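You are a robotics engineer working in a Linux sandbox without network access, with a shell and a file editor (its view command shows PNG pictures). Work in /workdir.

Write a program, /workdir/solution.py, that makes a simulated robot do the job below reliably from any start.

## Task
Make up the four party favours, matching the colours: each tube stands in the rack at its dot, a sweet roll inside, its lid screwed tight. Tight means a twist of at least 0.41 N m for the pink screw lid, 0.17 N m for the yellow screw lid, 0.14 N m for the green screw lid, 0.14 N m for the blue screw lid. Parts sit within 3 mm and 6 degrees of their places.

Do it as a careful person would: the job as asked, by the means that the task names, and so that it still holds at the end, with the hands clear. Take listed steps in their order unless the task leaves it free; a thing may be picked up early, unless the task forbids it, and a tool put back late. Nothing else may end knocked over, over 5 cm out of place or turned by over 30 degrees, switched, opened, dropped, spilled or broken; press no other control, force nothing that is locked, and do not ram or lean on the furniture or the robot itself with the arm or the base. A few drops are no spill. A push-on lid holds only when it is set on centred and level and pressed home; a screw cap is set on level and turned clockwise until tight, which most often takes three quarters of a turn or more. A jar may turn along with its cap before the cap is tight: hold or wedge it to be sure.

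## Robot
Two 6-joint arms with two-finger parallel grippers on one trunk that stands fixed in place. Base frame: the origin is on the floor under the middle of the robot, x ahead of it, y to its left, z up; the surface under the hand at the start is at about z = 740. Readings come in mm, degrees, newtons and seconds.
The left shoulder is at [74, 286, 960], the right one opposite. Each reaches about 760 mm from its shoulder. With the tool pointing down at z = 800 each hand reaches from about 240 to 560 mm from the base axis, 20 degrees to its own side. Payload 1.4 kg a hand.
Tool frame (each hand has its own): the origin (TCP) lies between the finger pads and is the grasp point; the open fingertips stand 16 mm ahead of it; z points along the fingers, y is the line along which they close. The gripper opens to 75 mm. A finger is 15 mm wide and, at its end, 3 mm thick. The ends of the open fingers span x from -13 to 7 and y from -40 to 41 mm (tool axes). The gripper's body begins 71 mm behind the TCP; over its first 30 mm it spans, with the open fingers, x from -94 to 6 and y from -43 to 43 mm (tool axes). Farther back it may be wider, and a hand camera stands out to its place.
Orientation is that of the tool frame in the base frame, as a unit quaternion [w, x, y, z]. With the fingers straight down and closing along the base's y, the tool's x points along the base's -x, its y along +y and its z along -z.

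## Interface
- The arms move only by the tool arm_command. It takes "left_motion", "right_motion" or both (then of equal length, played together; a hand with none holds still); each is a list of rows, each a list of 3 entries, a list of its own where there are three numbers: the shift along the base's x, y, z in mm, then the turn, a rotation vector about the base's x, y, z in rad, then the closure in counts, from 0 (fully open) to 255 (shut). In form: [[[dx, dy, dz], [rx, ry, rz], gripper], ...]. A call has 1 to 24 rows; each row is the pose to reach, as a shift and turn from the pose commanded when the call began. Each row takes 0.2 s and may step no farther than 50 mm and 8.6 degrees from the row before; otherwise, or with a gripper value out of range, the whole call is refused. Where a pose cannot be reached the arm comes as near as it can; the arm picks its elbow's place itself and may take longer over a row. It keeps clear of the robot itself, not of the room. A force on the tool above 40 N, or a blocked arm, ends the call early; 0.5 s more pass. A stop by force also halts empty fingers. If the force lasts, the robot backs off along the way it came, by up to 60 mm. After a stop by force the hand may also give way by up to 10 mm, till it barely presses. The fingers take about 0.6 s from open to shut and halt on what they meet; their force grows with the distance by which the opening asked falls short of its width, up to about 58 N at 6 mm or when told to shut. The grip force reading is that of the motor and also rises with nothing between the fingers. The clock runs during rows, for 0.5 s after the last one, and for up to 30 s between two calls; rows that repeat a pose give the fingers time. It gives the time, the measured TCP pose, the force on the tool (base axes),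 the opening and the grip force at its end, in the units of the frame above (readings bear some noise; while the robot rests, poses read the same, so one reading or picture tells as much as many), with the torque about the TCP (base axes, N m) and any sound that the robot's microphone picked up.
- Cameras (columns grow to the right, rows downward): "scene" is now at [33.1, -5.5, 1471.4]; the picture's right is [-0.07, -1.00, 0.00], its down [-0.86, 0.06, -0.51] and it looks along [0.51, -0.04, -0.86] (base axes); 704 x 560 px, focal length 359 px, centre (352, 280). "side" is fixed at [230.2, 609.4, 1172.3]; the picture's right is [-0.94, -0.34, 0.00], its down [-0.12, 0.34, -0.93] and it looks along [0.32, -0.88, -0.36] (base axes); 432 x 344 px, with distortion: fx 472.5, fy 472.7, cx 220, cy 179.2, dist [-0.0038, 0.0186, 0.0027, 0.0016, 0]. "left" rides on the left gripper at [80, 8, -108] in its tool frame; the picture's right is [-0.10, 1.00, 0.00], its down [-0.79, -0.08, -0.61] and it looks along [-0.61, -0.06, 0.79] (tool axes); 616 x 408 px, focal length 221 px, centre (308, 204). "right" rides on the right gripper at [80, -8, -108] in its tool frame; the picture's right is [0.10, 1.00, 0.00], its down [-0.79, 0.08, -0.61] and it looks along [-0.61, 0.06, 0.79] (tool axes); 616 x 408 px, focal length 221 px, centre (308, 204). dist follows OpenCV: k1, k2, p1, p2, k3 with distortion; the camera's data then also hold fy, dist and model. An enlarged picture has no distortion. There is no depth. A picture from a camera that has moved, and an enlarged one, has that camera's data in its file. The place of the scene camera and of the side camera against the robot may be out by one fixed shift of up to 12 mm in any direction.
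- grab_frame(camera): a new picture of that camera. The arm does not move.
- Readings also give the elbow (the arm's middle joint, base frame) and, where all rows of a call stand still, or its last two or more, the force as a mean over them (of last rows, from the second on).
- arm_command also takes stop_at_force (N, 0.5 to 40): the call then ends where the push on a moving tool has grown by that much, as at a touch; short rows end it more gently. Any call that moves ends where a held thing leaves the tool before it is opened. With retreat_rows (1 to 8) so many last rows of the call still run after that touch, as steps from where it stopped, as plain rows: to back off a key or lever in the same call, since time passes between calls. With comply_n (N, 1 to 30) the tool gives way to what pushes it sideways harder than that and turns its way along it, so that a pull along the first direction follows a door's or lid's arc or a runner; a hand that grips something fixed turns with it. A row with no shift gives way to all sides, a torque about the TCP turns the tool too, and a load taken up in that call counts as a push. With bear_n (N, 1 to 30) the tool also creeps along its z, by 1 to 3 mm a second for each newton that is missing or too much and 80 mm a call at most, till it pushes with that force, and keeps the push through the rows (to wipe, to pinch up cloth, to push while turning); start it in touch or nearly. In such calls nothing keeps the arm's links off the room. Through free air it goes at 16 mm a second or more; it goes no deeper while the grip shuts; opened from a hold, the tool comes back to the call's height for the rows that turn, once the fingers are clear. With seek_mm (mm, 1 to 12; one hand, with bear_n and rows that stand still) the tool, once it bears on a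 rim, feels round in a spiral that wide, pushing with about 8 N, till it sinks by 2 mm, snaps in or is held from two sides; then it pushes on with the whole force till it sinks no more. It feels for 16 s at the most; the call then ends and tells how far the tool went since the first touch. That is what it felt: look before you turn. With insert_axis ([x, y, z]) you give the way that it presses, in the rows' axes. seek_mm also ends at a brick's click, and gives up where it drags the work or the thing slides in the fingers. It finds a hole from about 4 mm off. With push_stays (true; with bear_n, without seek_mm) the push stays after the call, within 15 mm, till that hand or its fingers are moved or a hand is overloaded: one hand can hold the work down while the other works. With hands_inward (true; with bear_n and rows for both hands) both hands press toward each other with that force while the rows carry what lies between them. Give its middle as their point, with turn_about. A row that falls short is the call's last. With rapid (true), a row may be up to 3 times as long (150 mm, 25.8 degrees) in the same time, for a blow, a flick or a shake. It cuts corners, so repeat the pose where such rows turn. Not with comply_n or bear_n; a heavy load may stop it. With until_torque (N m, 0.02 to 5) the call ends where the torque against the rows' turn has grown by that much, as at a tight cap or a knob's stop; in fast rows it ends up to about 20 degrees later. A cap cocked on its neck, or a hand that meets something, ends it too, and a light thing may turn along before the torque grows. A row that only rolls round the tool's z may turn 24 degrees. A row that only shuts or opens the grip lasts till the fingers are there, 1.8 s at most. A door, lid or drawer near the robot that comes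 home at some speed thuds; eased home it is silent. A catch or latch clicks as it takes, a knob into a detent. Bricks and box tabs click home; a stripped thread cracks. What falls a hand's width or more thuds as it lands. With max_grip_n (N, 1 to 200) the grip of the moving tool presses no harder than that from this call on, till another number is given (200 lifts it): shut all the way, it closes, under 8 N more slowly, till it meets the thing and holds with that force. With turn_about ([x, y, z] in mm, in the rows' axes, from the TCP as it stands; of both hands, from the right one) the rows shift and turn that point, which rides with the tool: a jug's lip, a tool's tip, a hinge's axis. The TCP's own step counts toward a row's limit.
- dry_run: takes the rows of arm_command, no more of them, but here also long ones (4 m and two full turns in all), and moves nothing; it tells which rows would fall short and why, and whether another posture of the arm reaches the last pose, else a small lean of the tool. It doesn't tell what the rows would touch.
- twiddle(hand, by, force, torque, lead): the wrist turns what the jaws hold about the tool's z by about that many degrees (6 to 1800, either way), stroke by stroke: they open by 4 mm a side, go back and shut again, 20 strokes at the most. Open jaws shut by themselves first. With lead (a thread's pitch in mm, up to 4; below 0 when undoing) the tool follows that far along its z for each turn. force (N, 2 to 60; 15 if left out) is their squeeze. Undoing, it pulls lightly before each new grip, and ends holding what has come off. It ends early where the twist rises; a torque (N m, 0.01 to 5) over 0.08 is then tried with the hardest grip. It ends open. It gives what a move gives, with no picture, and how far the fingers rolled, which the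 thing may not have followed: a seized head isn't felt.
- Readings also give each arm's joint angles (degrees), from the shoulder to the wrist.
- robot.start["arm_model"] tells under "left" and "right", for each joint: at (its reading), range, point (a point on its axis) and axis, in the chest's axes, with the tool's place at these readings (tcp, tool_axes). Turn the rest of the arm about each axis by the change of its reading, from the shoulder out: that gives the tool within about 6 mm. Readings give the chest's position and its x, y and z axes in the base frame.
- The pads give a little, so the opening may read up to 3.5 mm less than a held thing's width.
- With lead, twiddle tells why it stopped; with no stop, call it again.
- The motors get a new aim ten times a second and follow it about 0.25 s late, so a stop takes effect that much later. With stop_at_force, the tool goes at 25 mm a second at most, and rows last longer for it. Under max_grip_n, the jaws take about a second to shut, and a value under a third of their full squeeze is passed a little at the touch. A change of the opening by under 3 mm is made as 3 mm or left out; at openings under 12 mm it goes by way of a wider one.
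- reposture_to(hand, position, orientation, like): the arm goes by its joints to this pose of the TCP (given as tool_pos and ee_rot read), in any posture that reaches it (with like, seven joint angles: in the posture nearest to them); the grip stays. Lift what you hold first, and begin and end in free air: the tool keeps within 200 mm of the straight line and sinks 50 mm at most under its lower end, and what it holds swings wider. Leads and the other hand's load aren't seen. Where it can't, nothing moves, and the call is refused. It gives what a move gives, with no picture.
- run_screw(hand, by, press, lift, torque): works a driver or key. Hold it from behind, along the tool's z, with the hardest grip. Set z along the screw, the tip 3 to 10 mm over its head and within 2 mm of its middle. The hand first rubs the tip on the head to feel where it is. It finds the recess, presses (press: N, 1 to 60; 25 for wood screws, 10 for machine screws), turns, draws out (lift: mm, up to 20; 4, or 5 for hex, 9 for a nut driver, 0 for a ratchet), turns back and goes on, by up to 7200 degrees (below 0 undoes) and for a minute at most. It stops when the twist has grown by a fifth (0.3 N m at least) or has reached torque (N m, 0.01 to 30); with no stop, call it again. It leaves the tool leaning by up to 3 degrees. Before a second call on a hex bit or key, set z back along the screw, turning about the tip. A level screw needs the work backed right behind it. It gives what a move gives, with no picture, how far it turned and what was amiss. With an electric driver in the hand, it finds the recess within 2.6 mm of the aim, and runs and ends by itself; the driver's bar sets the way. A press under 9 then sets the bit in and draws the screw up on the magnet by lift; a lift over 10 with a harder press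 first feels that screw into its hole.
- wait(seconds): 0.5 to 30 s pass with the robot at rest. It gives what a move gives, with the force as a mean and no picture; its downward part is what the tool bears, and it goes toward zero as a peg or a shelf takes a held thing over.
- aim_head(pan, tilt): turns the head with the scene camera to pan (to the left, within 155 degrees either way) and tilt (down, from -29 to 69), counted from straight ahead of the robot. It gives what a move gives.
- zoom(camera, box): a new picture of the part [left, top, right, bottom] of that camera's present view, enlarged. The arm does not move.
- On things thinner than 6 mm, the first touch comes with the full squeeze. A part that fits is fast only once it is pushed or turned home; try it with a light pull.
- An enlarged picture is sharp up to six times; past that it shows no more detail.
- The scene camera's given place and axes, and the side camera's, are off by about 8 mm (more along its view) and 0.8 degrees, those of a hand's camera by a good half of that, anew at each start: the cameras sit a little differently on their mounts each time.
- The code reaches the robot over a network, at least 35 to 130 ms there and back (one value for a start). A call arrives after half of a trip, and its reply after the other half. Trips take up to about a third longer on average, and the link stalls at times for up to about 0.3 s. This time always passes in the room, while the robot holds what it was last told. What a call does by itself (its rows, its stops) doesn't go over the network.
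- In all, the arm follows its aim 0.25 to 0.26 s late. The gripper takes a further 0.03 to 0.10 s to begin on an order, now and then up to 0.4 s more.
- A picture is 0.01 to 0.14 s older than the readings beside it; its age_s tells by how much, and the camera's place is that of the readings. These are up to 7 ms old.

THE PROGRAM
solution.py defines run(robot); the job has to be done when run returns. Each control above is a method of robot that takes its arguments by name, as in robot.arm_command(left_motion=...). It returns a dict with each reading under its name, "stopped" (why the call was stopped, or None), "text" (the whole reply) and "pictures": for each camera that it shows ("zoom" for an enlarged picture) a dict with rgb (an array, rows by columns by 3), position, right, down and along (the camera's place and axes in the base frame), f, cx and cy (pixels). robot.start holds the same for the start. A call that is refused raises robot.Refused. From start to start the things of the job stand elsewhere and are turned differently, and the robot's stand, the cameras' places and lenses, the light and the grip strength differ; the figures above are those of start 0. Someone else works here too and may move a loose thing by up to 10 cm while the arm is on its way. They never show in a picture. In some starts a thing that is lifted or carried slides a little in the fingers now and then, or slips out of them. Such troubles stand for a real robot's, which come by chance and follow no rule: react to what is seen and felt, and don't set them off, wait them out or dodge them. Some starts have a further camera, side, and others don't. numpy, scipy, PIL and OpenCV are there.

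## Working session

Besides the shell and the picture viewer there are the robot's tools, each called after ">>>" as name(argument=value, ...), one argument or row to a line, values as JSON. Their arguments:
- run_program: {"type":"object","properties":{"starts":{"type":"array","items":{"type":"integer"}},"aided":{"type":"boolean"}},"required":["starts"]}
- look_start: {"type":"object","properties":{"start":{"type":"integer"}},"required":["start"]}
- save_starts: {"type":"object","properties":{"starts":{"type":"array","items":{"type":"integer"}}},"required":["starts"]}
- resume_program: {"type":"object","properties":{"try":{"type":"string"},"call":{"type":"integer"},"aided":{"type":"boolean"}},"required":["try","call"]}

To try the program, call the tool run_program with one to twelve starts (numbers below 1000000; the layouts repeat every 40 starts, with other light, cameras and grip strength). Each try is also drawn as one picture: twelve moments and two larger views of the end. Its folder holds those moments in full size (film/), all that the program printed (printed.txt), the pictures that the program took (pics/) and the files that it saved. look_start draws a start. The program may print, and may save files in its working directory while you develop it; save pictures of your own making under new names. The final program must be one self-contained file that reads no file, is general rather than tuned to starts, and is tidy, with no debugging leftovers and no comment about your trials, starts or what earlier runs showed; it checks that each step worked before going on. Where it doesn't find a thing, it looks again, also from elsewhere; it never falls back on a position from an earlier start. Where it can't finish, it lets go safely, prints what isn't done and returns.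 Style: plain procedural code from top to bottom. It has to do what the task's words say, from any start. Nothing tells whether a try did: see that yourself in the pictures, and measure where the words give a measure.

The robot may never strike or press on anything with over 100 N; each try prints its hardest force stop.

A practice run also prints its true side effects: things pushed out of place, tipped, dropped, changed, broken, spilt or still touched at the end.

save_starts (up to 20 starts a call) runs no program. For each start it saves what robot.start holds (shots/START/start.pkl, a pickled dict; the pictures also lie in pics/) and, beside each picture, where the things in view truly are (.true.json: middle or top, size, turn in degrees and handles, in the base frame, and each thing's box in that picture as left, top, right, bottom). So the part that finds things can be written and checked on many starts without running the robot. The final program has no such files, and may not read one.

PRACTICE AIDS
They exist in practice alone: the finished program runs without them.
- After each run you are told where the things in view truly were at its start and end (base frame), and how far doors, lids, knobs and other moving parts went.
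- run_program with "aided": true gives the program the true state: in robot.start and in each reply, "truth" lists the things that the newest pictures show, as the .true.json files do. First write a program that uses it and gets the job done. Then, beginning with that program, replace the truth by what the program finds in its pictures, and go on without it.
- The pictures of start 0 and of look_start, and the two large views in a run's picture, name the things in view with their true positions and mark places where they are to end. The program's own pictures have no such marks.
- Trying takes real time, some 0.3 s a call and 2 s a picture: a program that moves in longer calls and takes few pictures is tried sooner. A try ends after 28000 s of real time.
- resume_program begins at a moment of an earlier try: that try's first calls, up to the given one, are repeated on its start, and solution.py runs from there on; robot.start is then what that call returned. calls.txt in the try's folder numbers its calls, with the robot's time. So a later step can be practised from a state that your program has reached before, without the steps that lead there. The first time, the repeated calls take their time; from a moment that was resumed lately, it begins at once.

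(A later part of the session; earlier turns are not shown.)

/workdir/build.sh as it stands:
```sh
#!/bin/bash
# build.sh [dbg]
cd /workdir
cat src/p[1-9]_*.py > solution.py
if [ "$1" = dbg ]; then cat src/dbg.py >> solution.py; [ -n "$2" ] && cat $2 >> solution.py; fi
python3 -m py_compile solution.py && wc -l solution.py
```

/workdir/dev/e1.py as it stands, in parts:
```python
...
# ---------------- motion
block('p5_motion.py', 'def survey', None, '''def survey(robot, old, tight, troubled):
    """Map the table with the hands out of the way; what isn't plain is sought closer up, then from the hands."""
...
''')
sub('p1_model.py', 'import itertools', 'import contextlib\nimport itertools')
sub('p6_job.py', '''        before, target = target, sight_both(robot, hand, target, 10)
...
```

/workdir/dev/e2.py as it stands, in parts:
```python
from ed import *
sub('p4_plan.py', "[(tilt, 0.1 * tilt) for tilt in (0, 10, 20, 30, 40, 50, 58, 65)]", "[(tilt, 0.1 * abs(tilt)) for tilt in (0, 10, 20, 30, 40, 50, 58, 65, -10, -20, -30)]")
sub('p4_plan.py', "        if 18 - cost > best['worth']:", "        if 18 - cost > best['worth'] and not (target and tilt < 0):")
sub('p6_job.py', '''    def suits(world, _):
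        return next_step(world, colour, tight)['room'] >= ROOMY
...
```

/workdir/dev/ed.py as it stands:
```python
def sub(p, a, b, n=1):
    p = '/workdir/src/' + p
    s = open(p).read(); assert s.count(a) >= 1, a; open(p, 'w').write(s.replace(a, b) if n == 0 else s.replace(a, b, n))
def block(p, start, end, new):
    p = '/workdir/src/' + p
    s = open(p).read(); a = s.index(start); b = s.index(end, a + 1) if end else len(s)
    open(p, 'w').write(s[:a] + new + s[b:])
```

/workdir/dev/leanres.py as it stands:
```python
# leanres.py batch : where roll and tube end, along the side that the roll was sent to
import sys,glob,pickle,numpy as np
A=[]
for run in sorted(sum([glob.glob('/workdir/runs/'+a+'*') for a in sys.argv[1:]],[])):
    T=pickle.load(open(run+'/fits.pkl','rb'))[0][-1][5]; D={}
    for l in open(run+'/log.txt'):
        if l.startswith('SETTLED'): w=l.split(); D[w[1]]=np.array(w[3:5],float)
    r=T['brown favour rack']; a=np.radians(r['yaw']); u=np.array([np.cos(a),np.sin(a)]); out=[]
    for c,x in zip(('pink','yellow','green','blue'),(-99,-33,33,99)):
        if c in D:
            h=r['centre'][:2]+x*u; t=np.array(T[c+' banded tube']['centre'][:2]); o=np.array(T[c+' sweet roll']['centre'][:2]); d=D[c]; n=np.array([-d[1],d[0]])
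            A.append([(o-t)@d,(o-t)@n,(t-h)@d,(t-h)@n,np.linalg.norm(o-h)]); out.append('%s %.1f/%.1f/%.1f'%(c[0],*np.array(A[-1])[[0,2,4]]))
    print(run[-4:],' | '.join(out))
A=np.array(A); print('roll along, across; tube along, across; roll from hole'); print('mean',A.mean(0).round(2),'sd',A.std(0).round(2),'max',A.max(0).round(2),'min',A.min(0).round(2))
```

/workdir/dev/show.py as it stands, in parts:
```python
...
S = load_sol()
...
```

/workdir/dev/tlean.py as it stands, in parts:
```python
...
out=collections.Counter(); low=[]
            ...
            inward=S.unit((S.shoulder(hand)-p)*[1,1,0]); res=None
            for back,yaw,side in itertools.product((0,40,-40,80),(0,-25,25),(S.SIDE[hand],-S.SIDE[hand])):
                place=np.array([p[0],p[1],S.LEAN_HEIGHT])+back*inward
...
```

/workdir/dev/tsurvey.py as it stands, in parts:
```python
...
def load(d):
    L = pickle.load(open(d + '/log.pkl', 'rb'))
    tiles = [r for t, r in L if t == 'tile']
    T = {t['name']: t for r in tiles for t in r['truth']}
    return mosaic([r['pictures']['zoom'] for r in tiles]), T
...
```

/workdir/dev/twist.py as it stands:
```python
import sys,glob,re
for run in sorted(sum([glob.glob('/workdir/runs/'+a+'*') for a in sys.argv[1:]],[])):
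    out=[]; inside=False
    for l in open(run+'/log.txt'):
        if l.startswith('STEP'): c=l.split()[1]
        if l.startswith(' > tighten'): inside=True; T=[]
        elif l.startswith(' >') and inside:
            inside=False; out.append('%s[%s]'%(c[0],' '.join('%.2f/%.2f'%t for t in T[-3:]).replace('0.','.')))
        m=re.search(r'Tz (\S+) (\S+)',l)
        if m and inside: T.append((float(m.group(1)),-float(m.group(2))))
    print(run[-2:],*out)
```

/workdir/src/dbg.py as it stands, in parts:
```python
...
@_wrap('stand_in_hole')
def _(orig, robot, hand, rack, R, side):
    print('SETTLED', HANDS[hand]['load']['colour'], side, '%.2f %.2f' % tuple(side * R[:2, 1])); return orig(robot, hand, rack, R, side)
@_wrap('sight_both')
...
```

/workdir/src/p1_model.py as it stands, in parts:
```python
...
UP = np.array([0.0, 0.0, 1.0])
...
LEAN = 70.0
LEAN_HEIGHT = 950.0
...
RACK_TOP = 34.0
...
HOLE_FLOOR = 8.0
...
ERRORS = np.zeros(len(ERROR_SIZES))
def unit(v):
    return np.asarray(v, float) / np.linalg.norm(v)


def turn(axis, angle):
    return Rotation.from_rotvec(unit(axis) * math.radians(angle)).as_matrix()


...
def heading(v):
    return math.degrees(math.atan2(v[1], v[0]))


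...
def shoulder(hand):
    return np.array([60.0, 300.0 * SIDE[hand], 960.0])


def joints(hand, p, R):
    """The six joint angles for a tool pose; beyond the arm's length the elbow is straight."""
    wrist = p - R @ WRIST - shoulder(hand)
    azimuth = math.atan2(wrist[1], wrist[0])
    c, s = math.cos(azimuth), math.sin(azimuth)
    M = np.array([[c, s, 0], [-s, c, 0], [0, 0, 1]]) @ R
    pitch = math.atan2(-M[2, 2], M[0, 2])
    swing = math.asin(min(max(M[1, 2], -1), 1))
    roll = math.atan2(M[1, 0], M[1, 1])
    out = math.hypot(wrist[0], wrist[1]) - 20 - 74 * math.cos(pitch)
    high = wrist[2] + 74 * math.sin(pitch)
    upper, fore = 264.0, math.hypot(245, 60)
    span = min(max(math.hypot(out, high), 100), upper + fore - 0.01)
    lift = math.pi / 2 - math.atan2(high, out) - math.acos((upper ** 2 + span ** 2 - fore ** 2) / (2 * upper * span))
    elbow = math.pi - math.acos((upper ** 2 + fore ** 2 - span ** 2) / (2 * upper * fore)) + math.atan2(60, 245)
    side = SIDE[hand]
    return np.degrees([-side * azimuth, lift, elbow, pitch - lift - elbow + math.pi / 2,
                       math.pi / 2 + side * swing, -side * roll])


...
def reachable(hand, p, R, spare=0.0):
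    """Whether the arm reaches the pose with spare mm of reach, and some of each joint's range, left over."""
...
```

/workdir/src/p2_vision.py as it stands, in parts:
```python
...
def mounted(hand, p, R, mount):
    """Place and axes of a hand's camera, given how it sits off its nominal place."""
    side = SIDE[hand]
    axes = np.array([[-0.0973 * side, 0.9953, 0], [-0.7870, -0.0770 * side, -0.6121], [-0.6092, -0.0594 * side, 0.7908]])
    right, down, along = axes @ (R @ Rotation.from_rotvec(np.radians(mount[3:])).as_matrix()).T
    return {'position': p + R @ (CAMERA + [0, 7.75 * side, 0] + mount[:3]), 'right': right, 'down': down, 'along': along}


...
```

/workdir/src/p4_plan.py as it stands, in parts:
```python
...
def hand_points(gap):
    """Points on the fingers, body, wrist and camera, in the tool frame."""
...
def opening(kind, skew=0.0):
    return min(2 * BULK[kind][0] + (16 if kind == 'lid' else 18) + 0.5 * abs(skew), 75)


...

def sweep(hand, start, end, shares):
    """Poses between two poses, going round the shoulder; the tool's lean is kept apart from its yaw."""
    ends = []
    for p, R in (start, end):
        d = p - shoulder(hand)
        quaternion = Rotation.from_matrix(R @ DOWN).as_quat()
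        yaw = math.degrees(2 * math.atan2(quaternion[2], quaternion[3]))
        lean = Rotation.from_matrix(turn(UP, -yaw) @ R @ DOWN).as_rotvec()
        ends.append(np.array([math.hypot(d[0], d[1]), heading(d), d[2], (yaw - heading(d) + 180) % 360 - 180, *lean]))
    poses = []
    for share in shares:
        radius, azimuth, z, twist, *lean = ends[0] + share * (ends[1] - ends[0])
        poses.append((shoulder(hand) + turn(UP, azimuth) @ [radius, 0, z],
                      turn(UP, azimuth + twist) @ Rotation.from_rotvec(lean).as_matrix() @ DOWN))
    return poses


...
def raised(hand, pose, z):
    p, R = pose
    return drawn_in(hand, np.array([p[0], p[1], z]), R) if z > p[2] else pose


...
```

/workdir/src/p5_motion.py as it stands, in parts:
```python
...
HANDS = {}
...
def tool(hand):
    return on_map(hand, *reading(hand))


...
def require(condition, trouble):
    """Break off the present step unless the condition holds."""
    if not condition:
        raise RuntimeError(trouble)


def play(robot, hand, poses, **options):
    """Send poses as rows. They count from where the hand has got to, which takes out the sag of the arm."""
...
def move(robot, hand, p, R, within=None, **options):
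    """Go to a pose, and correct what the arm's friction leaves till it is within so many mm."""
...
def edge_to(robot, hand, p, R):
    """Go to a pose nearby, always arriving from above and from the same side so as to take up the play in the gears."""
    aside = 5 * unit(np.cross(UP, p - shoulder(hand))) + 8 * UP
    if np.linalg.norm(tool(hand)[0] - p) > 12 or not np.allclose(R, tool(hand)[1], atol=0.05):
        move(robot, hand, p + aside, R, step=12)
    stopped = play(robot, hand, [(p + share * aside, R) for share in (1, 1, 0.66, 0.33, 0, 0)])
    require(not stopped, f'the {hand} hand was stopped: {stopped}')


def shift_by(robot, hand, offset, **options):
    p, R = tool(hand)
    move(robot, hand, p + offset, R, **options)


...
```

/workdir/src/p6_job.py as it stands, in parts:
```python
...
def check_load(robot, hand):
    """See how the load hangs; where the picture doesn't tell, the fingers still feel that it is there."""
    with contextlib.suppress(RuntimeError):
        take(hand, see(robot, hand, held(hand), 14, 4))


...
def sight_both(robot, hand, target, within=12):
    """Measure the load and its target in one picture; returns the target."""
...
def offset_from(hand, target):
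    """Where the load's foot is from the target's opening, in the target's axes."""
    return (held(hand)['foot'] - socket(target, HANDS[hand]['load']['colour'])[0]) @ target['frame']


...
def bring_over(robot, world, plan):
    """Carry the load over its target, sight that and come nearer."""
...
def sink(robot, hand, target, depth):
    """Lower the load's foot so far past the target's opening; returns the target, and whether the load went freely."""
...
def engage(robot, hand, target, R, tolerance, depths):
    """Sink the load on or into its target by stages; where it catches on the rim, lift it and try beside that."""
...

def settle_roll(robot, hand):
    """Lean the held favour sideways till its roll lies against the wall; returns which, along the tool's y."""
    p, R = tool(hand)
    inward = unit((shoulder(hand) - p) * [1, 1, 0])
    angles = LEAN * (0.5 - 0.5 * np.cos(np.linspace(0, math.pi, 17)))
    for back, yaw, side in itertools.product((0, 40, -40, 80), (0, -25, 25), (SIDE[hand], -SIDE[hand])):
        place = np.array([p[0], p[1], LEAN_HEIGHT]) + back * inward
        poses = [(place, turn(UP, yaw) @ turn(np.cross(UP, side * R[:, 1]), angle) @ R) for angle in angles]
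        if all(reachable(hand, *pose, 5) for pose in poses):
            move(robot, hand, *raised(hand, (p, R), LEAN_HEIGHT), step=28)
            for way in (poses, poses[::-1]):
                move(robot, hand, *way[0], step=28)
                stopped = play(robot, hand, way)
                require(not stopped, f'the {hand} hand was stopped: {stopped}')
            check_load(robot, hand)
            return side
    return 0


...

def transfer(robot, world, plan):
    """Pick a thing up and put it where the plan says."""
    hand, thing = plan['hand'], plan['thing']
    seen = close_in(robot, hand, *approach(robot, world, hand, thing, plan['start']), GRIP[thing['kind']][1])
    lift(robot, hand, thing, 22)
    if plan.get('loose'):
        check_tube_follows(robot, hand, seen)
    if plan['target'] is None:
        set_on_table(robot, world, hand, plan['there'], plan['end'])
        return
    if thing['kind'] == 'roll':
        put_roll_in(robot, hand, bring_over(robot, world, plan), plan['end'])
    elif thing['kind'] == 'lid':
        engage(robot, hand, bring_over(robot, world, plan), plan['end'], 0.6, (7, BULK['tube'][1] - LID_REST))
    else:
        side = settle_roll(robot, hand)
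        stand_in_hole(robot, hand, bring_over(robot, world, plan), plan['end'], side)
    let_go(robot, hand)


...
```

```bash
cd /workdir/dev; cat > pushes.py <<'EOF'
import re,glob,sys,pickle,numpy as np
for run in sorted(glob.glob('/workdir/runs/'+sys.argv[1]+'*')):
    T=pickle.load(open(run+'/fits.pkl','rb'))[0][-1][5]; a=np.radians(T['brown favour rack']['yaw']); F=np.array([[np.cos(a),-np.sin(a)],[np.sin(a),np.cos(a)]])
    on=False
    for l in open(run+'/log.txt'):
        if l.startswith('STEP'): hand=l.split()[2]; tilt=l.split()[-1]
        if l.startswith('SETTLED'): w=l.split(); d=np.array(w[3:5],float); on=True; out=[]
        elif on and re.match(r'\s+#\d+',l):
            p,e,f=(np.array(x.split(),float) for x in re.findall(r'\[([^\]]*)\]',l)[:3])
        elif on and 'both:' in l:
            v=np.array(re.findall(r'-?\d+\.\d*',l),float); x=F@v[:2]
            if v[2]<-7:
                if not out: p0=p
                out.append('%.1f(r%.1f F%.0f)'%(x@d,(p-p0)[:2]@d,f[:2]@d))
        elif on and 'let_go' in l:
            on=False; o=p[:2]-[60,300 if hand=='left' else -300]; o/=np.linalg.norm(o)
            print(run[-3:],w[1][0],hand[0],'t'+tilt,'same-way %.1f'%(d@[-o[1],o[0]]),*out)
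EOF
python3 pushes.py 030
sed -e 's/(S.SIDE\[hand\],-S.SIDE\[hand\])/(1,)/' tlean.py > tlean1.py; OMP_NUM_THREADS=1 python3 tlean1.py | tail -4
```

```text
104 p r t0 same-way -0.3 -0.4(r0.0 F3) -0.5(r-0.5 F2) -0.1(r-0.2 F2)
104 y r t0 same-way -0.0 0.6(r0.0 F3) -0.6(r-1.6 F3) -1.0(r-2.1 F4) -1.0(r-2.0 F-5)
104 g r t0 same-way -0.1 -0.9(r0.0 F-0) -0.8(r0.6 F-1) -0.8(r0.2 F-3)
104 b r t10 same-way -0.8 0.3(r0.0 F-2) -0.1(r-1.7 F1) -0.1(r-2.5 F4) -0.2(r-3.1 F1) -0.1(r-3.2 F2)
115 p r t20 same-way -1.0 1.0(r0.0 F1) 1.0(r-1.8 F-1) -0.2(r-3.2 F1) -0.9(r-4.1 F1) -1.0(r-4.5 F2)
115 y r t20 same-way -0.8 0.2(r0.0 F-1) 0.0(r-1.1 F-1) -0.1(r-1.7 F1) -0.1(r-2.4 F2) -0.1(r-2.5 F1)
115 b r t10 same-way 1.0 -0.5(r0.0 F1) -0.4(r-0.6 F1) -0.2(r-0.4 F-1)
115 g r t0 same-way -0.0 0.2(r0.0 F-0) -0.5(r-1.5 F2) -0.3(r-1.1 F3)
t86 p l t50 same-way 1.0 -0.1(r0.0 F1) -0.5(r-0.8 F1) -0.5(r-0.4 F1)
t86 y r t50 same-way -0.9 1.0(r0.0 F-1) 0.4(r-1.9 F1) 0.1(r-3.3 F2) -0.2(r-4.1 F2) -0.6(r-4.3 F-1)
t86 g r t50 same-way -0.8 0.4(r0.0 F1) 0.3(r-2.0 F1) 0.2(r-3.1 F0) -0.3(r-3.8 F3) -0.5(r-4.0 F-3)
t86 b r t50 same-way -1.0 0.5(r0.0 F-0) 0.1(r-2.6 F-1) 0.1(r-4.1 F2) -0.5(r-4.5 F2) -1.0(r-4.6 F-1)
t90 p r t20 same-way -1.0 0.8(r0.0 F0) 1.1(r-0.9 F1) 0.2(r-2.8 F0) -0.2(r-3.8 F0) -0.7(r-4.3 F0)
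t90 y r t0 same-way -0.3 0.6(r0.0 F1) 0.4(r-0.8 F0) -0.7(r-1.9 F4) -1.2(r-2.8 F4)
t90 g r t0 same-way -0.6 -0.4(r0.0 F-0) -0.8(r0.1 F-0) -0.6(r-0.0 F1)
t90 b r t0 same-way -0.5 0.1(r0.0 F0) -0.1(r-0.8 F2) -0.0(r-1.2 F3) -0.1(r-1.3 F3) -0.5(r-1.7 F1)
t61 left [426.  98. 852.] 45 [ 17.  31. 100.  39.  46. -75.]
t61 left [429.  96. 852.] 40 [ 19.  31.  97.  41.  51. -73.]
Counter({(0, 0, -1): 78, (0, 0, 1): 45, (40, 0, -1): 11, (0, 25, -1): 7, None: 4, (40, 25, -1): 3, (0, 25, 1): 1, (0, -25, -1): 1})
lowest hand point 899.0 largest joint step per 5 deg [ 7.3  8.5 12.2] swing [65. 71. 73.]
```

```bash
cd /workdir/dev; cat > /tmp/e.py <<'EOF'
from ed import *
block('p6_job.py', 'def settle_roll(', 'def transfer(robot, world, plan):', '''def settle_roll(robot, hand, plan):
    """Lean the held favour till its roll lies against the wall that will be on the left in the rack."""
    poses = plan_lean(hand, tool(hand)[0], plan['there']['foot'], plan['end'])
    if poses:
        move(robot, hand, *raised(hand, tool(hand), LEAN_HEIGHT), step=28)
        for way in (poses, poses[::-1]):
            move(robot, hand, *way[0], step=28)
            stopped = play(robot, hand, way)
            require(not stopped, f'the {hand} hand was stopped: {stopped}')
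        check_load(robot, hand)


def stand_in_hole(robot, hand, rack, R):
    """Lower the favour along the right side of its hole, so that its play and its roll's don't add up."""
    rack = engage(robot, hand, rack, R, 0.6, [11])
    right = -leftward(hand, tool(hand)[0])
    for aim, depth in ((2.0, 19), (1.6, 21)):
        offset = rack['frame'] @ offset_from(hand, rack)
        shift_by(robot, hand, np.clip(aim - offset @ right, 1, 3) * right - (offset[2] + depth) * UP, step=4)
        with contextlib.suppress(RuntimeError):
            rack = sight_both(robot, hand, rack)
        if rack['frame'] @ offset_from(hand, rack) @ right > 0.7:
            break
    require(sink(robot, hand, rack, RACK_TOP - HOLE_FLOOR)[1], 'the favour sticks in its hole')


''')
sub('p6_job.py', '''        side = settle_roll(robot, hand)
        stand_in_hole(robot, hand, bring_over(robot, world, plan), plan['end'], side)
''', '''        settle_roll(robot, hand, plan)
        stand_in_hole(robot, hand, bring_over(robot, world, plan), plan['end'])
''')
sub('p4_plan.py', 'def sweep(hand, start, end, shares):', '''def plan_lean(hand, near, end, R):
    """Poses high over a point that lean the tool over to the side that is its left when it is at the end with axes R."""
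    outward = unit((near - shoulder(hand)) * [1, 1, 0])
    swing = heading(outward) - heading(end - shoulder(hand))
    angles = LEAN * (0.5 - 0.5 * np.cos(np.linspace(0, math.pi, 17)))
    leant = [turn(np.cross(UP, leftward(hand, end)), angle) @ R for angle in angles]
    for out, yaw in itertools.product((0, -40, 40, -80), (0, -25, 25, -50, 50, -75, 75)):
        p = np.array([near[0], near[1], LEAN_HEIGHT]) + out * outward
        poses = [(p, turn(UP, swing + yaw) @ axes) for axes in leant]
        if all(reachable(hand, *pose, 5) for pose in poses):
            return poses
    return None


def sweep(hand, start, end, shares):''')
sub('p1_model.py', 'def joints(hand, p, R):', '''def leftward(hand, p):
    """The direction in which a point moves when the arm swings to the left."""
    return unit(np.cross(UP, p - shoulder(hand)))


def joints(hand, p, R):''')
sub('p5_motion.py', 'aside = 5 * unit(np.cross(UP, p - shoulder(hand))) + 8 * UP', 'aside = 5 * leftward(hand, p) + 8 * UP')
sub('p5_motion.py', 'from above and from the same side so as', 'from above and from the left so as')
sub('dbg.py', '''def _(orig, robot, hand, rack, R, side):
    print('SETTLED', HANDS[hand]['load']['colour'], side, '%.2f %.2f' % tuple(side * R[:2, 1])); return orig(robot, hand, rack, R, side)''',
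'''def _(orig, robot, hand, rack, R):
    print('SETTLED', HANDS[hand]['load']['colour'], 1, '%.2f %.2f' % tuple(leftward(hand, tool(hand)[0])[:2])); return orig(robot, hand, rack, R)''')
EOF
PYTHONPATH=. python3 /tmp/e.py; cat > tlean.py <<'EOF'
# reach and clearance of the lean, at the logged poses where a favour was lifted for the rack
import glob,pickle,re,collections,numpy as np
from show import S
out=collections.Counter(); low=[]
for run in sorted(glob.glob('/workdir/runs/0[23][5680]*')):
    log,H,E=pickle.load(open(run+'/fits.pkl','rb')); S.ERRORS[:]=E; cams={c:cam for c,cam,*_ in log}
    def pose(hand,c):
        cam=cams[c]; z=S.mounted(hand,np.zeros(3),np.eye(3),H[hand]['mount']); K=('right','down','along')
        R=np.array([cam[k] for k in K]).T@np.array([z[k] for k in K]); return cam['position']-R@z['position'],R
    hand=None
    for l in open(run+'/log.txt'):
        if l.startswith('STEP'): w=l.split(); hand=w[2] if 'capped -> rack' in l else None; calls=None; tilt=w[-1]
        if l.startswith(' > lift'): calls=[]
        m=re.match(r'\s+fit #(\d+)',l)
        if m and hand and calls is not None: calls.append(int(m.group(1)))
        if hand and l.startswith(' > let_go') and calls:
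            (p,R0),(e,R)=pose(hand,calls[0]),pose(hand,calls[-1]); poses=S.plan_lean(hand,p,e,R)
            if poses:
                Q=np.array([S.joints(hand,*q) for q in poses]); a=S.raised(hand,(p,R0),S.LEAN_HEIGHT)
                way=S.sweep(hand,a,poses[0],np.linspace(0,1,9)); out['ok' if all(S.reachable(hand,*q) for q in way) else 'way short']+=1
                low.append((min((a+S.hand_points(41)@b.T)[:,2].min() for a,b in poses),np.abs(np.diff(Q,axis=0)).max(),np.abs(Q[:,4]-90).max(),np.abs(Q[:,5]).max()))
            else: out['none']+=1; print(run[-3:],hand,p.round(),tilt,S.joints(hand,e,R).round())
            hand=None
print(out); low=np.array(low); print('lowest hand point',low[:,0].min().round(),*[np.percentile(low[:,k],[50,90,100]).round(1) for k in (1,2,3)])
EOF
OMP_NUM_THREADS=1 python3 tlean.py | tail -12
```

```text
t53 left [377. 234. 851.] 50 [ 15.  53.  73.   4.  63. -20.]
t55 left [381.  24. 851.] 58 [ 21.  64.  57.   6.  57. -21.]
t61 left [355. 134. 854.] 50 [ 27.  55.  69.   8.  64. -21.]
t61 left [419.  93. 852.] 45 [ 17.  30.  99.  40.  46. -74.]
t61 left [424.  91. 853.] 45 [ 16.  31.  98.  41.  44. -75.]
110 left [372.   4. 852.] 40 [ 21.  62.  48.  37.  66. -32.]
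t81 left [344. 179. 853.] 40 [ 21.  54.  64.  29.  66. -31.]
Counter({'ok': 157, 'none': 7, 'way short': 2})
lowest hand point 856.0 [ 7.   7.4 15.2] [61.3 72.2 81. ] [46.4 63.4 93.1]
```

```bash
cd /workdir/dev; cat > /tmp/e.py <<'EOF'
from ed import *
block('p4_plan.py', 'def plan_lean(', 'def sweep(hand, start, end, shares):', '''def plan_lean(hand, near, end, R):
    """Poses high over a point that lean the tool over to the side that is its left when it is at the end with axes R."""
    outward, points = unit((near - shoulder(hand)) * [1, 1, 0]), hand_points(opening('capped'))
    swing = heading(outward) - heading(end - shoulder(hand))
    angles = LEAN * (0.5 - 0.5 * np.cos(np.linspace(0, math.pi, 17)))
    for skew, out, yaw in itertools.product((0, -30, 30), (0, -40, 40, -80), (0, -25, 25, -50, 50)):
        p = np.array([near[0], near[1], LEAN_HEIGHT]) + out * outward
        hinge = turn(UP, 90 + skew) @ leftward(hand, end)
        poses = [(p, turn(UP, swing + yaw) @ turn(hinge, angle) @ R) for angle in angles]
        if all(reachable(hand, p, axes, 5) and (points @ axes[2]).min() > -80 for _, axes in poses[::-1]):
            return poses
    return None


''')
EOF
PYTHONPATH=. python3 /tmp/e.py; time OMP_NUM_THREADS=1 python3 tlean.py | tail -8; cd ..; ./build.sh dbg
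```

```text
t61 left [419.  93. 852.] 45 [ 17.  30.  99.  40.  46. -74.]
t61 left [424.  91. 853.] 45 [ 16.  31.  98.  41.  44. -75.]
Counter({'ok': 162, 'none': 2, 'way short': 2})
lowest hand point 873.0 [ 7.   7.4 15.2] [61.6 72.9 81. ] [46.1 63.2 98.6]
1739 solution.py
real	0m4.364s
user	0m3.834s
sys	0m0.205s
```

>>> run_program(
  starts=[93,101,119,144],
  aided=true,
)

```text
start 93: the program ran to its end; ended at 1432 s after 899 calls; force stops 0; side effects: none; picture: runs/031_start93/film.png
truly, at the start (base frame, mm): brown favour rack middle [646.0, 41.0, 757.0], turned 79.0 degrees; pink banded tube middle [436.0, 60.0, 785.0], turned 149.0 degrees; pink sweet roll middle [682.0, -194.0, 778.0], turned 131.0 degrees; yellow banded tube middle [495.0, 230.0, 785.0], turned 161.0 degrees; yellow sweet roll middle [460.0, -110.0, 778.0], turned -119.0 degrees; green banded tube middle [396.0, 233.0, 785.0], turned 138.0 degrees; green sweet roll middle [531.0, -211.0, 778.0], turned 111.0 degrees; blue banded tube middle [458.0, 153.0, 785.0], turned 37.0 degrees; blue sweet roll middle [453.0, -181.0, 778.0], turned 153.0 degrees; pink screw lid middle [564.0, -140.0, 749.0], turned -80.0 degrees; yellow screw lid middle [523.0, 76.0, 749.0], turned 130.0 degrees; green screw lid middle [458.0, -15.0, 749.0], turned -176.0 degrees; blue screw lid middle [389.0, -31.0, 749.0], turned -167.0 degrees; pink soap box middle [458.0, 310.0, 756.0], turned -90.0 degrees; blue yo-yo box middle [443.0, 405.0, 758.0], turned -90.0 degrees; green crayon box middle [563.0, 375.0, 753.0], turned -90.0 degrees
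truly, at the end (base frame, mm): brown favour rack middle [646.0, 41.0, 757.0], turned 79.0 degrees; pink banded tube middle [628.0, -57.0, 793.0], turned -57.0 degrees; pink sweet roll middle [627.0, -55.0, 790.0], turned -20.0 degrees; yellow banded tube middle [640.0, 7.0, 793.0], turned 94.0 degrees; yellow sweet roll middle [641.0, 10.0, 790.0], turned -151.0 degrees; green banded tube middle [653.0, 72.0, 793.0], turned 24.0 degrees; green sweet roll middle [656.0, 73.0, 790.0], turned -140.0 degrees; blue banded tube middle [666.0, 137.0, 793.0], turned -66.0 degrees; blue sweet roll middle [668.0, 138.0, 790.0], turned 88.0 degrees; pink screw lid middle [628.0, -57.0, 832.0], turned -15.0 degrees; yellow screw lid middle [640.0, 7.0, 832.0], turned -176.0 degrees; green screw lid middle [653.0, 72.0, 832.0], turned -86.0 degrees; blue screw lid middle [666.0, 137.0, 832.0], turned -29.0 degrees; blue yo-yo box middle [443.0, 405.0, 758.0], turned -90.0 degrees; pink soap box middle [458.0, 310.0, 756.0], turned -90.0 degrees; brown shipping box right bottom flap middle [451.0, 555.0, 744.0], turned to -0.0 degrees (shut 90.0, open 0.0)
truly, parts that move: brown shipping box right bottom flap turns from 90 (shut) to 0 (open) degrees: -0 at the start, -0 to -0 on the way, -0 at the end
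errors [ 0.4  0.2 -0.1  0.7  1.  -3.6] [ 0.   0.1  0.  -0.  -1.  -0.7] [ 1.  10.9]
troubles: ["#893 the brown rack isn't where it was"] real 1468 s
All four favours are tight and stand in the rack.

start 101: the program ran to its end; ended at 1270 s after 795 calls; force stops 0; side effects: none; picture: runs/031_start101/film.png
truly, at the start (base frame, mm): brown favour rack middle [582.0, -74.0, 757.0], turned 76.0 degrees; pink banded tube middle [354.0, 6.0, 785.0], turned -159.0 degrees; pink sweet roll middle [426.0, -188.0, 778.0], turned 131.0 degrees; yellow banded tube middle [479.0, 146.0, 785.0], turned -60.0 degrees; yellow sweet roll middle [349.0, -206.0, 778.0], turned 119.0 degrees; green banded tube middle [363.0, 125.0, 785.0], turned 162.0 degrees; green sweet roll middle [471.0, -197.0, 778.0], turned 169.0 degrees; blue banded tube middle [427.0, 87.0, 785.0], turned -89.0 degrees; blue sweet roll middle [417.0, -134.0, 778.0], turned 60.0 degrees; pink screw lid middle [472.0, -127.0, 749.0], turned -99.0 degrees; yellow screw lid middle [475.0, -22.0, 749.0], turned 180.0 degrees; green screw lid middle [361.0, -79.0, 749.0], turned -109.0 degrees; blue screw lid middle [347.0, -147.0, 749.0], turned 89.0 degrees; pink soap box middle [358.0, 260.0, 756.0], turned -90.0 degrees; blue yo-yo box middle [343.0, 355.0, 758.0], turned -90.0 degrees; green crayon box middle [463.0, 325.0, 753.0], turned -90.0 degrees
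truly, at the end (base frame, mm): brown favour rack middle [582.0, -74.0, 757.0], turned 76.0 degrees; pink banded tube middle [559.0, -171.0, 793.0], turned 76.0 degrees; pink sweet roll middle [558.0, -168.0, 790.0], turned 34.0 degrees; yellow banded tube middle [575.0, -107.0, 793.0], turned 170.0 degrees; yellow sweet roll middle [574.0, -104.0, 790.0], turned 43.0 degrees; green banded tube middle [591.0, -43.0, 793.0], turned 68.0 degrees; green sweet roll middle [590.0, -41.0, 790.0], turned 116.0 degrees; blue banded tube middle [607.0, 21.0, 793.0], turned 154.0 degrees; blue sweet roll middle [610.0, 22.0, 790.0], turned -33.0 degrees; pink screw lid middle [559.0, -171.0, 832.0], turned -35.0 degrees; yellow screw lid middle [575.0, -107.0, 832.0], turned -118.0 degrees; green screw lid middle [591.0, -43.0, 832.0], turned 12.0 degrees; blue screw lid middle [607.0, 21.0, 832.0], turned -160.0 degrees; blue yo-yo box middle [343.0, 355.0, 758.0], turned -90.0 degrees; brown shipping box right bottom flap middle [351.0, 505.0, 744.0], turned to -0.0 degrees (shut 90.0, open 0.0); brown shipping box back bottom flap middle [347.0, 535.0, 751.0], turned to 0.0 degrees (shut 90.0, open 0.0)
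truly, parts that move: brown shipping box right bottom flap turns from 90 (shut) to 0 (open) degrees: -0 at the start, -0 to -0 on the way, -0 at the end; brown shipping box back bottom flap turns from 90 (shut) to 0 (open) degrees: 0 at the start, 0 to 0 on the way, 0 at the end
errors [-0.3  0.1  0.   0.5  0.3 -3.7] [-0.5  0.1  0.1  1.8 -0.6  0.1] [10.9  0.3]
troubles: ['#48 it slipped out of the fingers', "#785 the brown rack isn't where it was", "#789 the brown rack isn't where it was"] real 1266 s
All four favours are tight and stand in the rack.

start 119: the program ran to its end; ended at 1364 s after 878 calls; force stops 0; side effects: none; picture: runs/031_start119/film.png
truly, at the start (base frame, mm): brown favour rack middle [681.0, -10.0, 757.0], turned -100.0 degrees; pink banded tube middle [573.0, 220.0, 785.0], turned -87.0 degrees; pink sweet roll middle [482.0, -57.0, 778.0], turned 37.0 degrees; yellow banded tube middle [469.0, 290.0, 785.0], turned -51.0 degrees; yellow sweet roll middle [432.0, -42.0, 778.0], turned -161.0 degrees; green banded tube middle [459.0, 165.0, 785.0], turned 106.0 degrees; green sweet roll middle [553.0, -126.0, 778.0], turned 0.0 degrees; blue banded tube middle [481.0, 96.0, 785.0], turned 119.0 degrees; blue sweet roll middle [410.0, -143.0, 778.0], turned 115.0 degrees; pink screw lid middle [576.0, 2.0, 749.0], turned -87.0 degrees; yellow screw lid middle [559.0, 90.0, 749.0], turned 55.0 degrees; green screw lid middle [462.0, 23.0, 749.0], turned 18.0 degrees; blue screw lid middle [390.0, 99.0, 749.0], turned 58.0 degrees; pink soap box middle [458.0, 360.0, 756.0], turned -90.0 degrees; blue yo-yo box middle [443.0, 455.0, 758.0], turned -90.0 degrees; green crayon box middle [563.0, 425.0, 753.0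], turned -90.0 degrees
truly, at the end (base frame, mm): brown favour rack middle [681.0, -10.0, 757.0], turned -100.0 degrees; pink banded tube middle [699.0, 86.0, 793.0], turned 176.0 degrees; pink sweet roll middle [700.0, 88.0, 790.0], turned -20.0 degrees; yellow banded tube middle [687.0, 21.0, 793.0], turned 113.0 degrees; yellow sweet roll middle [686.0, 24.0, 790.0], turned 55.0 degrees; green banded tube middle [676.0, -44.0, 793.0], turned -20.0 degrees; green sweet roll middle [675.0, -41.0, 790.0], turned -87.0 degrees; blue banded tube middle [664.0, -109.0, 793.0], turned 62.0 degrees; blue sweet roll middle [662.0, -106.0, 790.0], turned 80.0 degrees; pink screw lid middle [699.0, 86.0, 832.0], turned 6.0 degrees; yellow screw lid middle [687.0, 21.0, 832.0], turned 87.0 degrees; green screw lid middle [676.0, -44.0, 832.0], turned 83.0 degrees; blue screw lid middle [664.0, -109.0, 832.0], turned -180.0 degrees; blue yo-yo box middle [443.0, 455.0, 758.0], turned -90.0 degrees; pink soap box middle [458.0, 360.0, 756.0], turned -90.0 degrees; brown shipping box right bottom flap middle [451.0, 605.0, 744.0], turned to -0.0 degrees (shut 90.0, open 0.0)
truly, parts that move: brown shipping box right bottom flap turns from 90 (shut) to 0 (open) degrees: -0 at the start, -0 to -0 on the way, -0 at the end
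errors [ 0.5  0.1 -0.  -1.2  0.9  0.8] [ 0.4  0.2 -0.   1.1  0.7 -2. ] [-12.8  -7. ]
troubles: None real 1383 s
All four favours are tight and stand in the rack.

start 144: the program ran to its end; ended at 1330 s after 827 calls; force stops 0; side effects: none; picture: runs/031_start144/film.png
truly, at the start (base frame, mm): brown favour rack middle [538.0, -231.0, 757.0], turned 101.0 degrees; pink banded tube middle [325.0, -32.0, 785.0], turned -55.0 degrees; pink sweet roll middle [394.0, -366.0, 778.0], turned -161.0 degrees; yellow banded tube middle [620.0, -3.0, 785.0], turned 104.0 degrees; yellow sweet roll middle [328.0, -299.0, 778.0], turned -13.0 degrees; green banded tube middle [313.0, 30.0, 785.0], turned 116.0 degrees; green sweet roll middle [295.0, -209.0, 778.0], turned 119.0 degrees; blue banded tube middle [522.0, 3.0, 785.0], turned -82.0 degrees; blue sweet roll middle [280.0, -300.0, 778.0], turned -117.0 degrees; pink screw lid middle [407.0, -268.0, 749.0], turned -47.0 degrees; yellow screw lid middle [420.0, -104.0, 749.0], turned -78.0 degrees; green screw lid middle [280.0, -118.0, 749.0], turned -105.0 degrees; blue screw lid middle [419.0, -22.0, 749.0], turned -100.0 degrees; pink soap box middle [358.0, 160.0, 756.0], turned -90.0 degrees; blue yo-yo box middle [343.0, 255.0, 758.0], turned -90.0 degrees; green crayon box middle [463.0, 225.0, 753.0], turned -90.0 degrees
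truly, at the end (base frame, mm): brown favour rack middle [538.0, -231.0, 757.0], turned 101.0 degrees; pink banded tube middle [558.0, -329.0, 793.0], turned -173.0 degrees; pink sweet roll middle [559.0, -326.0, 790.0], turned -117.0 degrees; yellow banded tube middle [545.0, -264.0, 793.0], turned -50.0 degrees; yellow sweet roll middle [546.0, -262.0, 790.0], turned -123.0 degrees; green banded tube middle [532.0, -200.0, 793.0], turned -80.0 degrees; green sweet roll middle [532.0, -197.0, 790.0], turned -66.0 degrees; blue banded tube middle [519.0, -134.0, 793.0], turned -135.0 degrees; blue sweet roll middle [518.0, -132.0, 790.0], turned -138.0 degrees; pink screw lid middle [558.0, -329.0, 832.0], turned 98.0 degrees; yellow screw lid middle [545.0, -264.0, 832.0], turned -50.0 degrees; green screw lid middle [532.0, -200.0, 832.0], turned -110.0 degrees; blue screw lid middle [519.0, -134.0, 832.0], turned 27.0 degrees; brown shipping box back bottom flap middle [347.0, 435.0, 751.0], turned to 0.0 degrees (shut 90.0, open 0.0); brown shipping box right bottom flap middle [351.0, 405.0, 744.0], turned to -0.0 degrees (shut 90.0, open 0.0); brown shipping box back wall middle [433.0, 435.0, 751.0], turned to 178.0 degrees (shut 90.0, open 0.0)
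truly, parts that move: brown shipping box back bottom flap turns from 90 (shut) to 0 (open) degrees: 0 at the start, 0 to 0 on the way, 0 at the end; brown shipping box right bottom flap turns from 90 (shut) to 0 (open) degrees: -0 at the start, -0 to -0 on the way, -0 at the end; brown shipping box back wall turns from 90 (shut) to 0 (open) degrees: 178 at the start, 178 to 178 on the way, 178 at the end
errors [ 0.1  0.2  0.1  1.5  1.  -0.1] [ 0.6 -0.   0.   2.6  3.  -1.9] [8.3 7.2]
troubles: None real 1347 s
All four favours are tight and stand in the rack.
```

```bash
cd /workdir; cp -r src bak/src10
cd dev; python3 leanres.py 031; python3 pushes.py 031; python3 twist.py 031 | cut -c1-150; grep -h -E 'reach|itself' ../runs/031*/log.txt | cut -c1-60,150-330 | head -5
```

```text
t101 p 3.1/-1.1/2.1 | y 2.2/-1.3/1.0 | g 2.2/-1.4/1.0 | b 2.2/-0.5/4.1
t119 p 2.2/-1.1/1.9 | y 3.1/-1.5/1.7 | g 3.2/-1.7/1.5 | b 3.4/-1.5/2.3
t144 p 3.0/-0.8/3.0 | y 1.9/-0.7/2.2 | g 2.9/-1.4/1.6 | b 3.5/-2.4/1.4
rt93 p 2.2/-1.1/1.2 | y 3.1/-1.3/1.9 | g 1.9/-1.1/3.7 | b 2.4/-1.1/2.3
roll along, across; tube along, across; roll from hole
mean [ 2.68 -0.44 -1.24 -0.54  2.05] sd [0.53 0.97 0.42 0.53 0.87] max [ 3.5   1.   -0.47  0.43  4.05] min [ 1.91 -2.49 -2.35 -1.41  0.98]
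101 p r t20 same-way 1.0 -1.1(r0.0 F-0) -1.7(r-1.2 F2) -1.6(r-1.2 F-0)
101 g r t40 same-way 1.0 -0.6(r0.0 F1) -1.3(r-1.1 F0) -1.1(r-0.7 F1)
101 b l t45 same-way 1.0 -0.5(r0.0 F1) -0.8(r-0.9 F1) -0.9(r-1.6 F1) -0.3(r-1.5 F0)
101 y r t40 same-way 1.0 -1.1(r0.0 F0)
119 p l t54 same-way 1.0 -0.6(r0.0 F0) -0.6(r-0.5 F-0) -0.5(r-1.1 F-0) -0.4(r-1.3 F1)
119 b r t45 same-way 1.0 -0.2(r0.0 F0) -0.8(r-1.0 F1) -0.8(r-1.3 F-0)
119 y r t65 same-way 1.0 0.4(r0.0 F1) -1.3(r-2.2 F0) -1.4(r-2.3 F-0)
119 g r t54 same-way 1.0 0.1(r0.0 F0) -1.4(r-1.6 F1) -1.5(r-1.2 F1)
144 p r t20 same-way 1.0 -0.4(r0.0 F0) -0.6(r-1.6 F1) -0.5(r-1.1 F-0)
144 y r t20 same-way 1.0 -0.6(r0.0 F0) -0.4(r-0.5 F1) -0.4(r-0.9 F1) -0.4(r-1.1 F1)
144 g r t0 same-way 1.0 -1.7(r0.0 F-0) -1.2(r-0.3 F1) -1.3(r-0.1 F1)
144 b r t10 same-way 1.0 1.7(r0.0 F1) -0.6(r-2.1 F1) -0.8(r-1.7 F1)
t93 y l t50 same-way 1.0 -0.5(r0.0 F-0) -0.7(r-1.2 F0) -0.8(r-1.8 F-0) -1.0(r-1.7 F0)
t93 p r t45 same-way 1.0 -0.5(r0.0 F0) -1.4(r-1.0 F1) -1.5(r-1.0 F1)
t93 g l t50 same-way 1.0 -1.3(r0.0 F1) -1.6(r-0.9 F0) -1.7(r-1.2 F0)
t93 b l t50 same-way 1.0 -0.6(r0.0 F-1) -1.7(r-1.0 F1)
01 p[.52/.51 .56/.53 .64/.57] g[.25/.23 .35/.20 .67/.58] b[.25/.19 .27/.21 .41/.35] y[.32/.23 .34/.26 .61/.52]
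19 p[.52/.42 .57/.46 .67/.57] y[.29/.23 .31/.28 .54/.40] b[.23/.17 .28/.21 .45/.38] g[.27/.23 .20/.28 .38/.39]
44 p[.47/.40 .60/.51 .62/.60] y[.31/.29 .33/.23 .53/.43] g[.27/.24 .24/.30 .41/.42] b[.24/.23 .35/.30 .51/.43]
93 y[.30/.25 .26/.28 .56/.45] p[.56/.45 .66/.53 .72/.64] g[.24/.27 .25/.28 .39/.39] b[.21/.14 .23/.18 .51/.44]
```

```bash
cd /workdir; ls; ls runs; wc -l src/*; grep -n "def plan_lean" -A60 src/p4_plan.py
```

```text
__pycache__
bak
build.sh
dev
pics
runs
shots
solution.py
src
start0
025_start50
025_start53
025_start54
025_start55
025_start56
025_start57
025_start58
025_start59
025_start60
025_start61
025_start67
025_start79
026_start62
026_start63
026_start64
026_start65
026_start66
026_start68
026_start69
026_start70
026_start71
026_start72
026_start73
026_start74
028_start106
028_start110
028_start75
028_start76
028_start77
028_start78
028_start80
028_start81
028_start82
028_start83
028_start84
028_start85
029_start1006
029_start1007
029_start1008
029_start1009
029_start1010
029_start1011
029_start1012
029_start1013
029_start1019
029_start1021
029_start1025
029_start1039
030_start104
030_start115
030_start86
030_start90
031_start101
031_start119
031_start144
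031_start93
   89 src/dbg.py
  168 src/p1_model.py
  314 src/p2_vision.py
  138 src/p3_map.py
  275 src/p4_plan.py
  292 src/p5_motion.py
  463 src/p6_job.py
 1739 total
210:def plan_lean(hand, near, end, R):
211-    """Poses high over a point that lean the tool over to the side that is its left when it is at the end with axes R."""
212-    outward, points = unit((near - shoulder(hand)) * [1, 1, 0]), hand_points(opening('capped'))
213-    swing = heading(outward) - heading(end - shoulder(hand))
214-    angles = LEAN * (0.5 - 0.5 * np.cos(np.linspace(0, math.pi, 17)))
215-    for skew, out, yaw in itertools.product((0, -30, 30), (0, -40, 40, -80), (0, -25, 25, -50, 50)):
216-        p = np.array([near[0], near[1], LEAN_HEIGHT]) + out * outward
217-        hinge = turn(UP, 90 + skew) @ leftward(hand, end)
218-        poses = [(p, turn(UP, swing + yaw) @ turn(hinge, angle) @ R) for angle in angles]
219-        if all(reachable(hand, p, axes, 5) and (points @ axes[2]).min() > -80 for _, axes in poses[::-1]):
220-            return poses
221-    return None
222-
223-
224-def sweep(hand, start, end, shares):
225-    """Poses between two poses, going round the shoulder; the tool's lean is kept apart from its yaw."""
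226-    ends = []
227-    for p, R in (start, end):
228-        d = p - shoulder(hand)
229-        quaternion = Rotation.from_matrix(R @ DOWN).as_quat()
230-        yaw = math.degrees(2 * math.atan2(quaternion[2], quaternion[3]))
231-        lean = Rotation.from_matrix(turn(UP, -yaw) @ R @ DOWN).as_rotvec()
232-        ends.append(np.array([math.hypot(d[0], d[1]), heading(d), d[2], (yaw - heading(d) + 180) % 360 - 180, *lean]))
233-    poses = []
234-    for share in shares:
235-        radius, azimuth, z, twist, *lean = ends[0] + share * (ends[1] - ends[0])
236-        poses.append((shoulder(hand) + turn(UP, azimuth) @ [radius, 0, z],
237-                      turn(UP, azimuth + twist) @ Rotation.from_rotvec(lean).as_matrix() @ DOWN))
238-    return poses
239-
240-
241-def drawn_in(hand, p, R):
242-    """The pose, drawn in and leant outward as far as the arm needs to reach it."""
243-    inward = unit((shoulder(hand) - p) * [1, 1, 0])
244-    poses = ((p + back * inward, turn(np.cross(UP, inward), back / 5) @ R) for back in range(0, 160, 5))
245-    return next((pose for pose in poses if reachable(hand, *pose, 3)), (p, R))
246-
247-
248-def raised(hand, pose, z):
249-    p, R = pose
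250-    return drawn_in(hand, np.array([p[0], p[1], z]), R) if z > p[2] else pose
251-
252-
253-def plan_path(world, hand, start, end, points, *ignored):
254-    """Waypoints up, across and down, as low as leaves good clearance for the points that ride with the tool."""
255-    def room(pose):
256-        placed = pose[0] + points @ pose[1].T
257-        return min(clearance(world, placed, *ignored), placed[:, 2].min() - TABLE + 5)
258-
259-    ends = [(pose[0], room(pose)) for pose in (start, end)]
260-    best = (-1e9, [end])
261-    for z in np.arange(min(start[0][2], end[0][2]), 1041, 20):
262-        tops = raised(hand, start, z), raised(hand, end, z)
263-        detours = [drawn_in(hand, *pose) for pose in sweep(hand, *tops, (0.25, 0.5, 0.75)) if not reachable(hand, *pose)]
264-        way = [start, tops[0], *detours, tops[1], end]
265-        margin = 0.0
266-        for a, b in zip(way, way[1:]):
267-            steps = int(np.linalg.norm(b[0] - a[0]) / 20 + Rotation.from_matrix(b[1] @ a[1].T).magnitude() * 6) + 2
268-            for p, R in sweep(hand, a, b, np.linspace(0, 1, steps)[1:]):
269-                needed = min([25] + [gap - 3 + 0.4 * np.linalg.norm((p - at)[:2]) for at, gap in ends])
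270-                margin = min(margin, room((p, R)) - needed - 5 * (not reachable(hand, p, R)))
```

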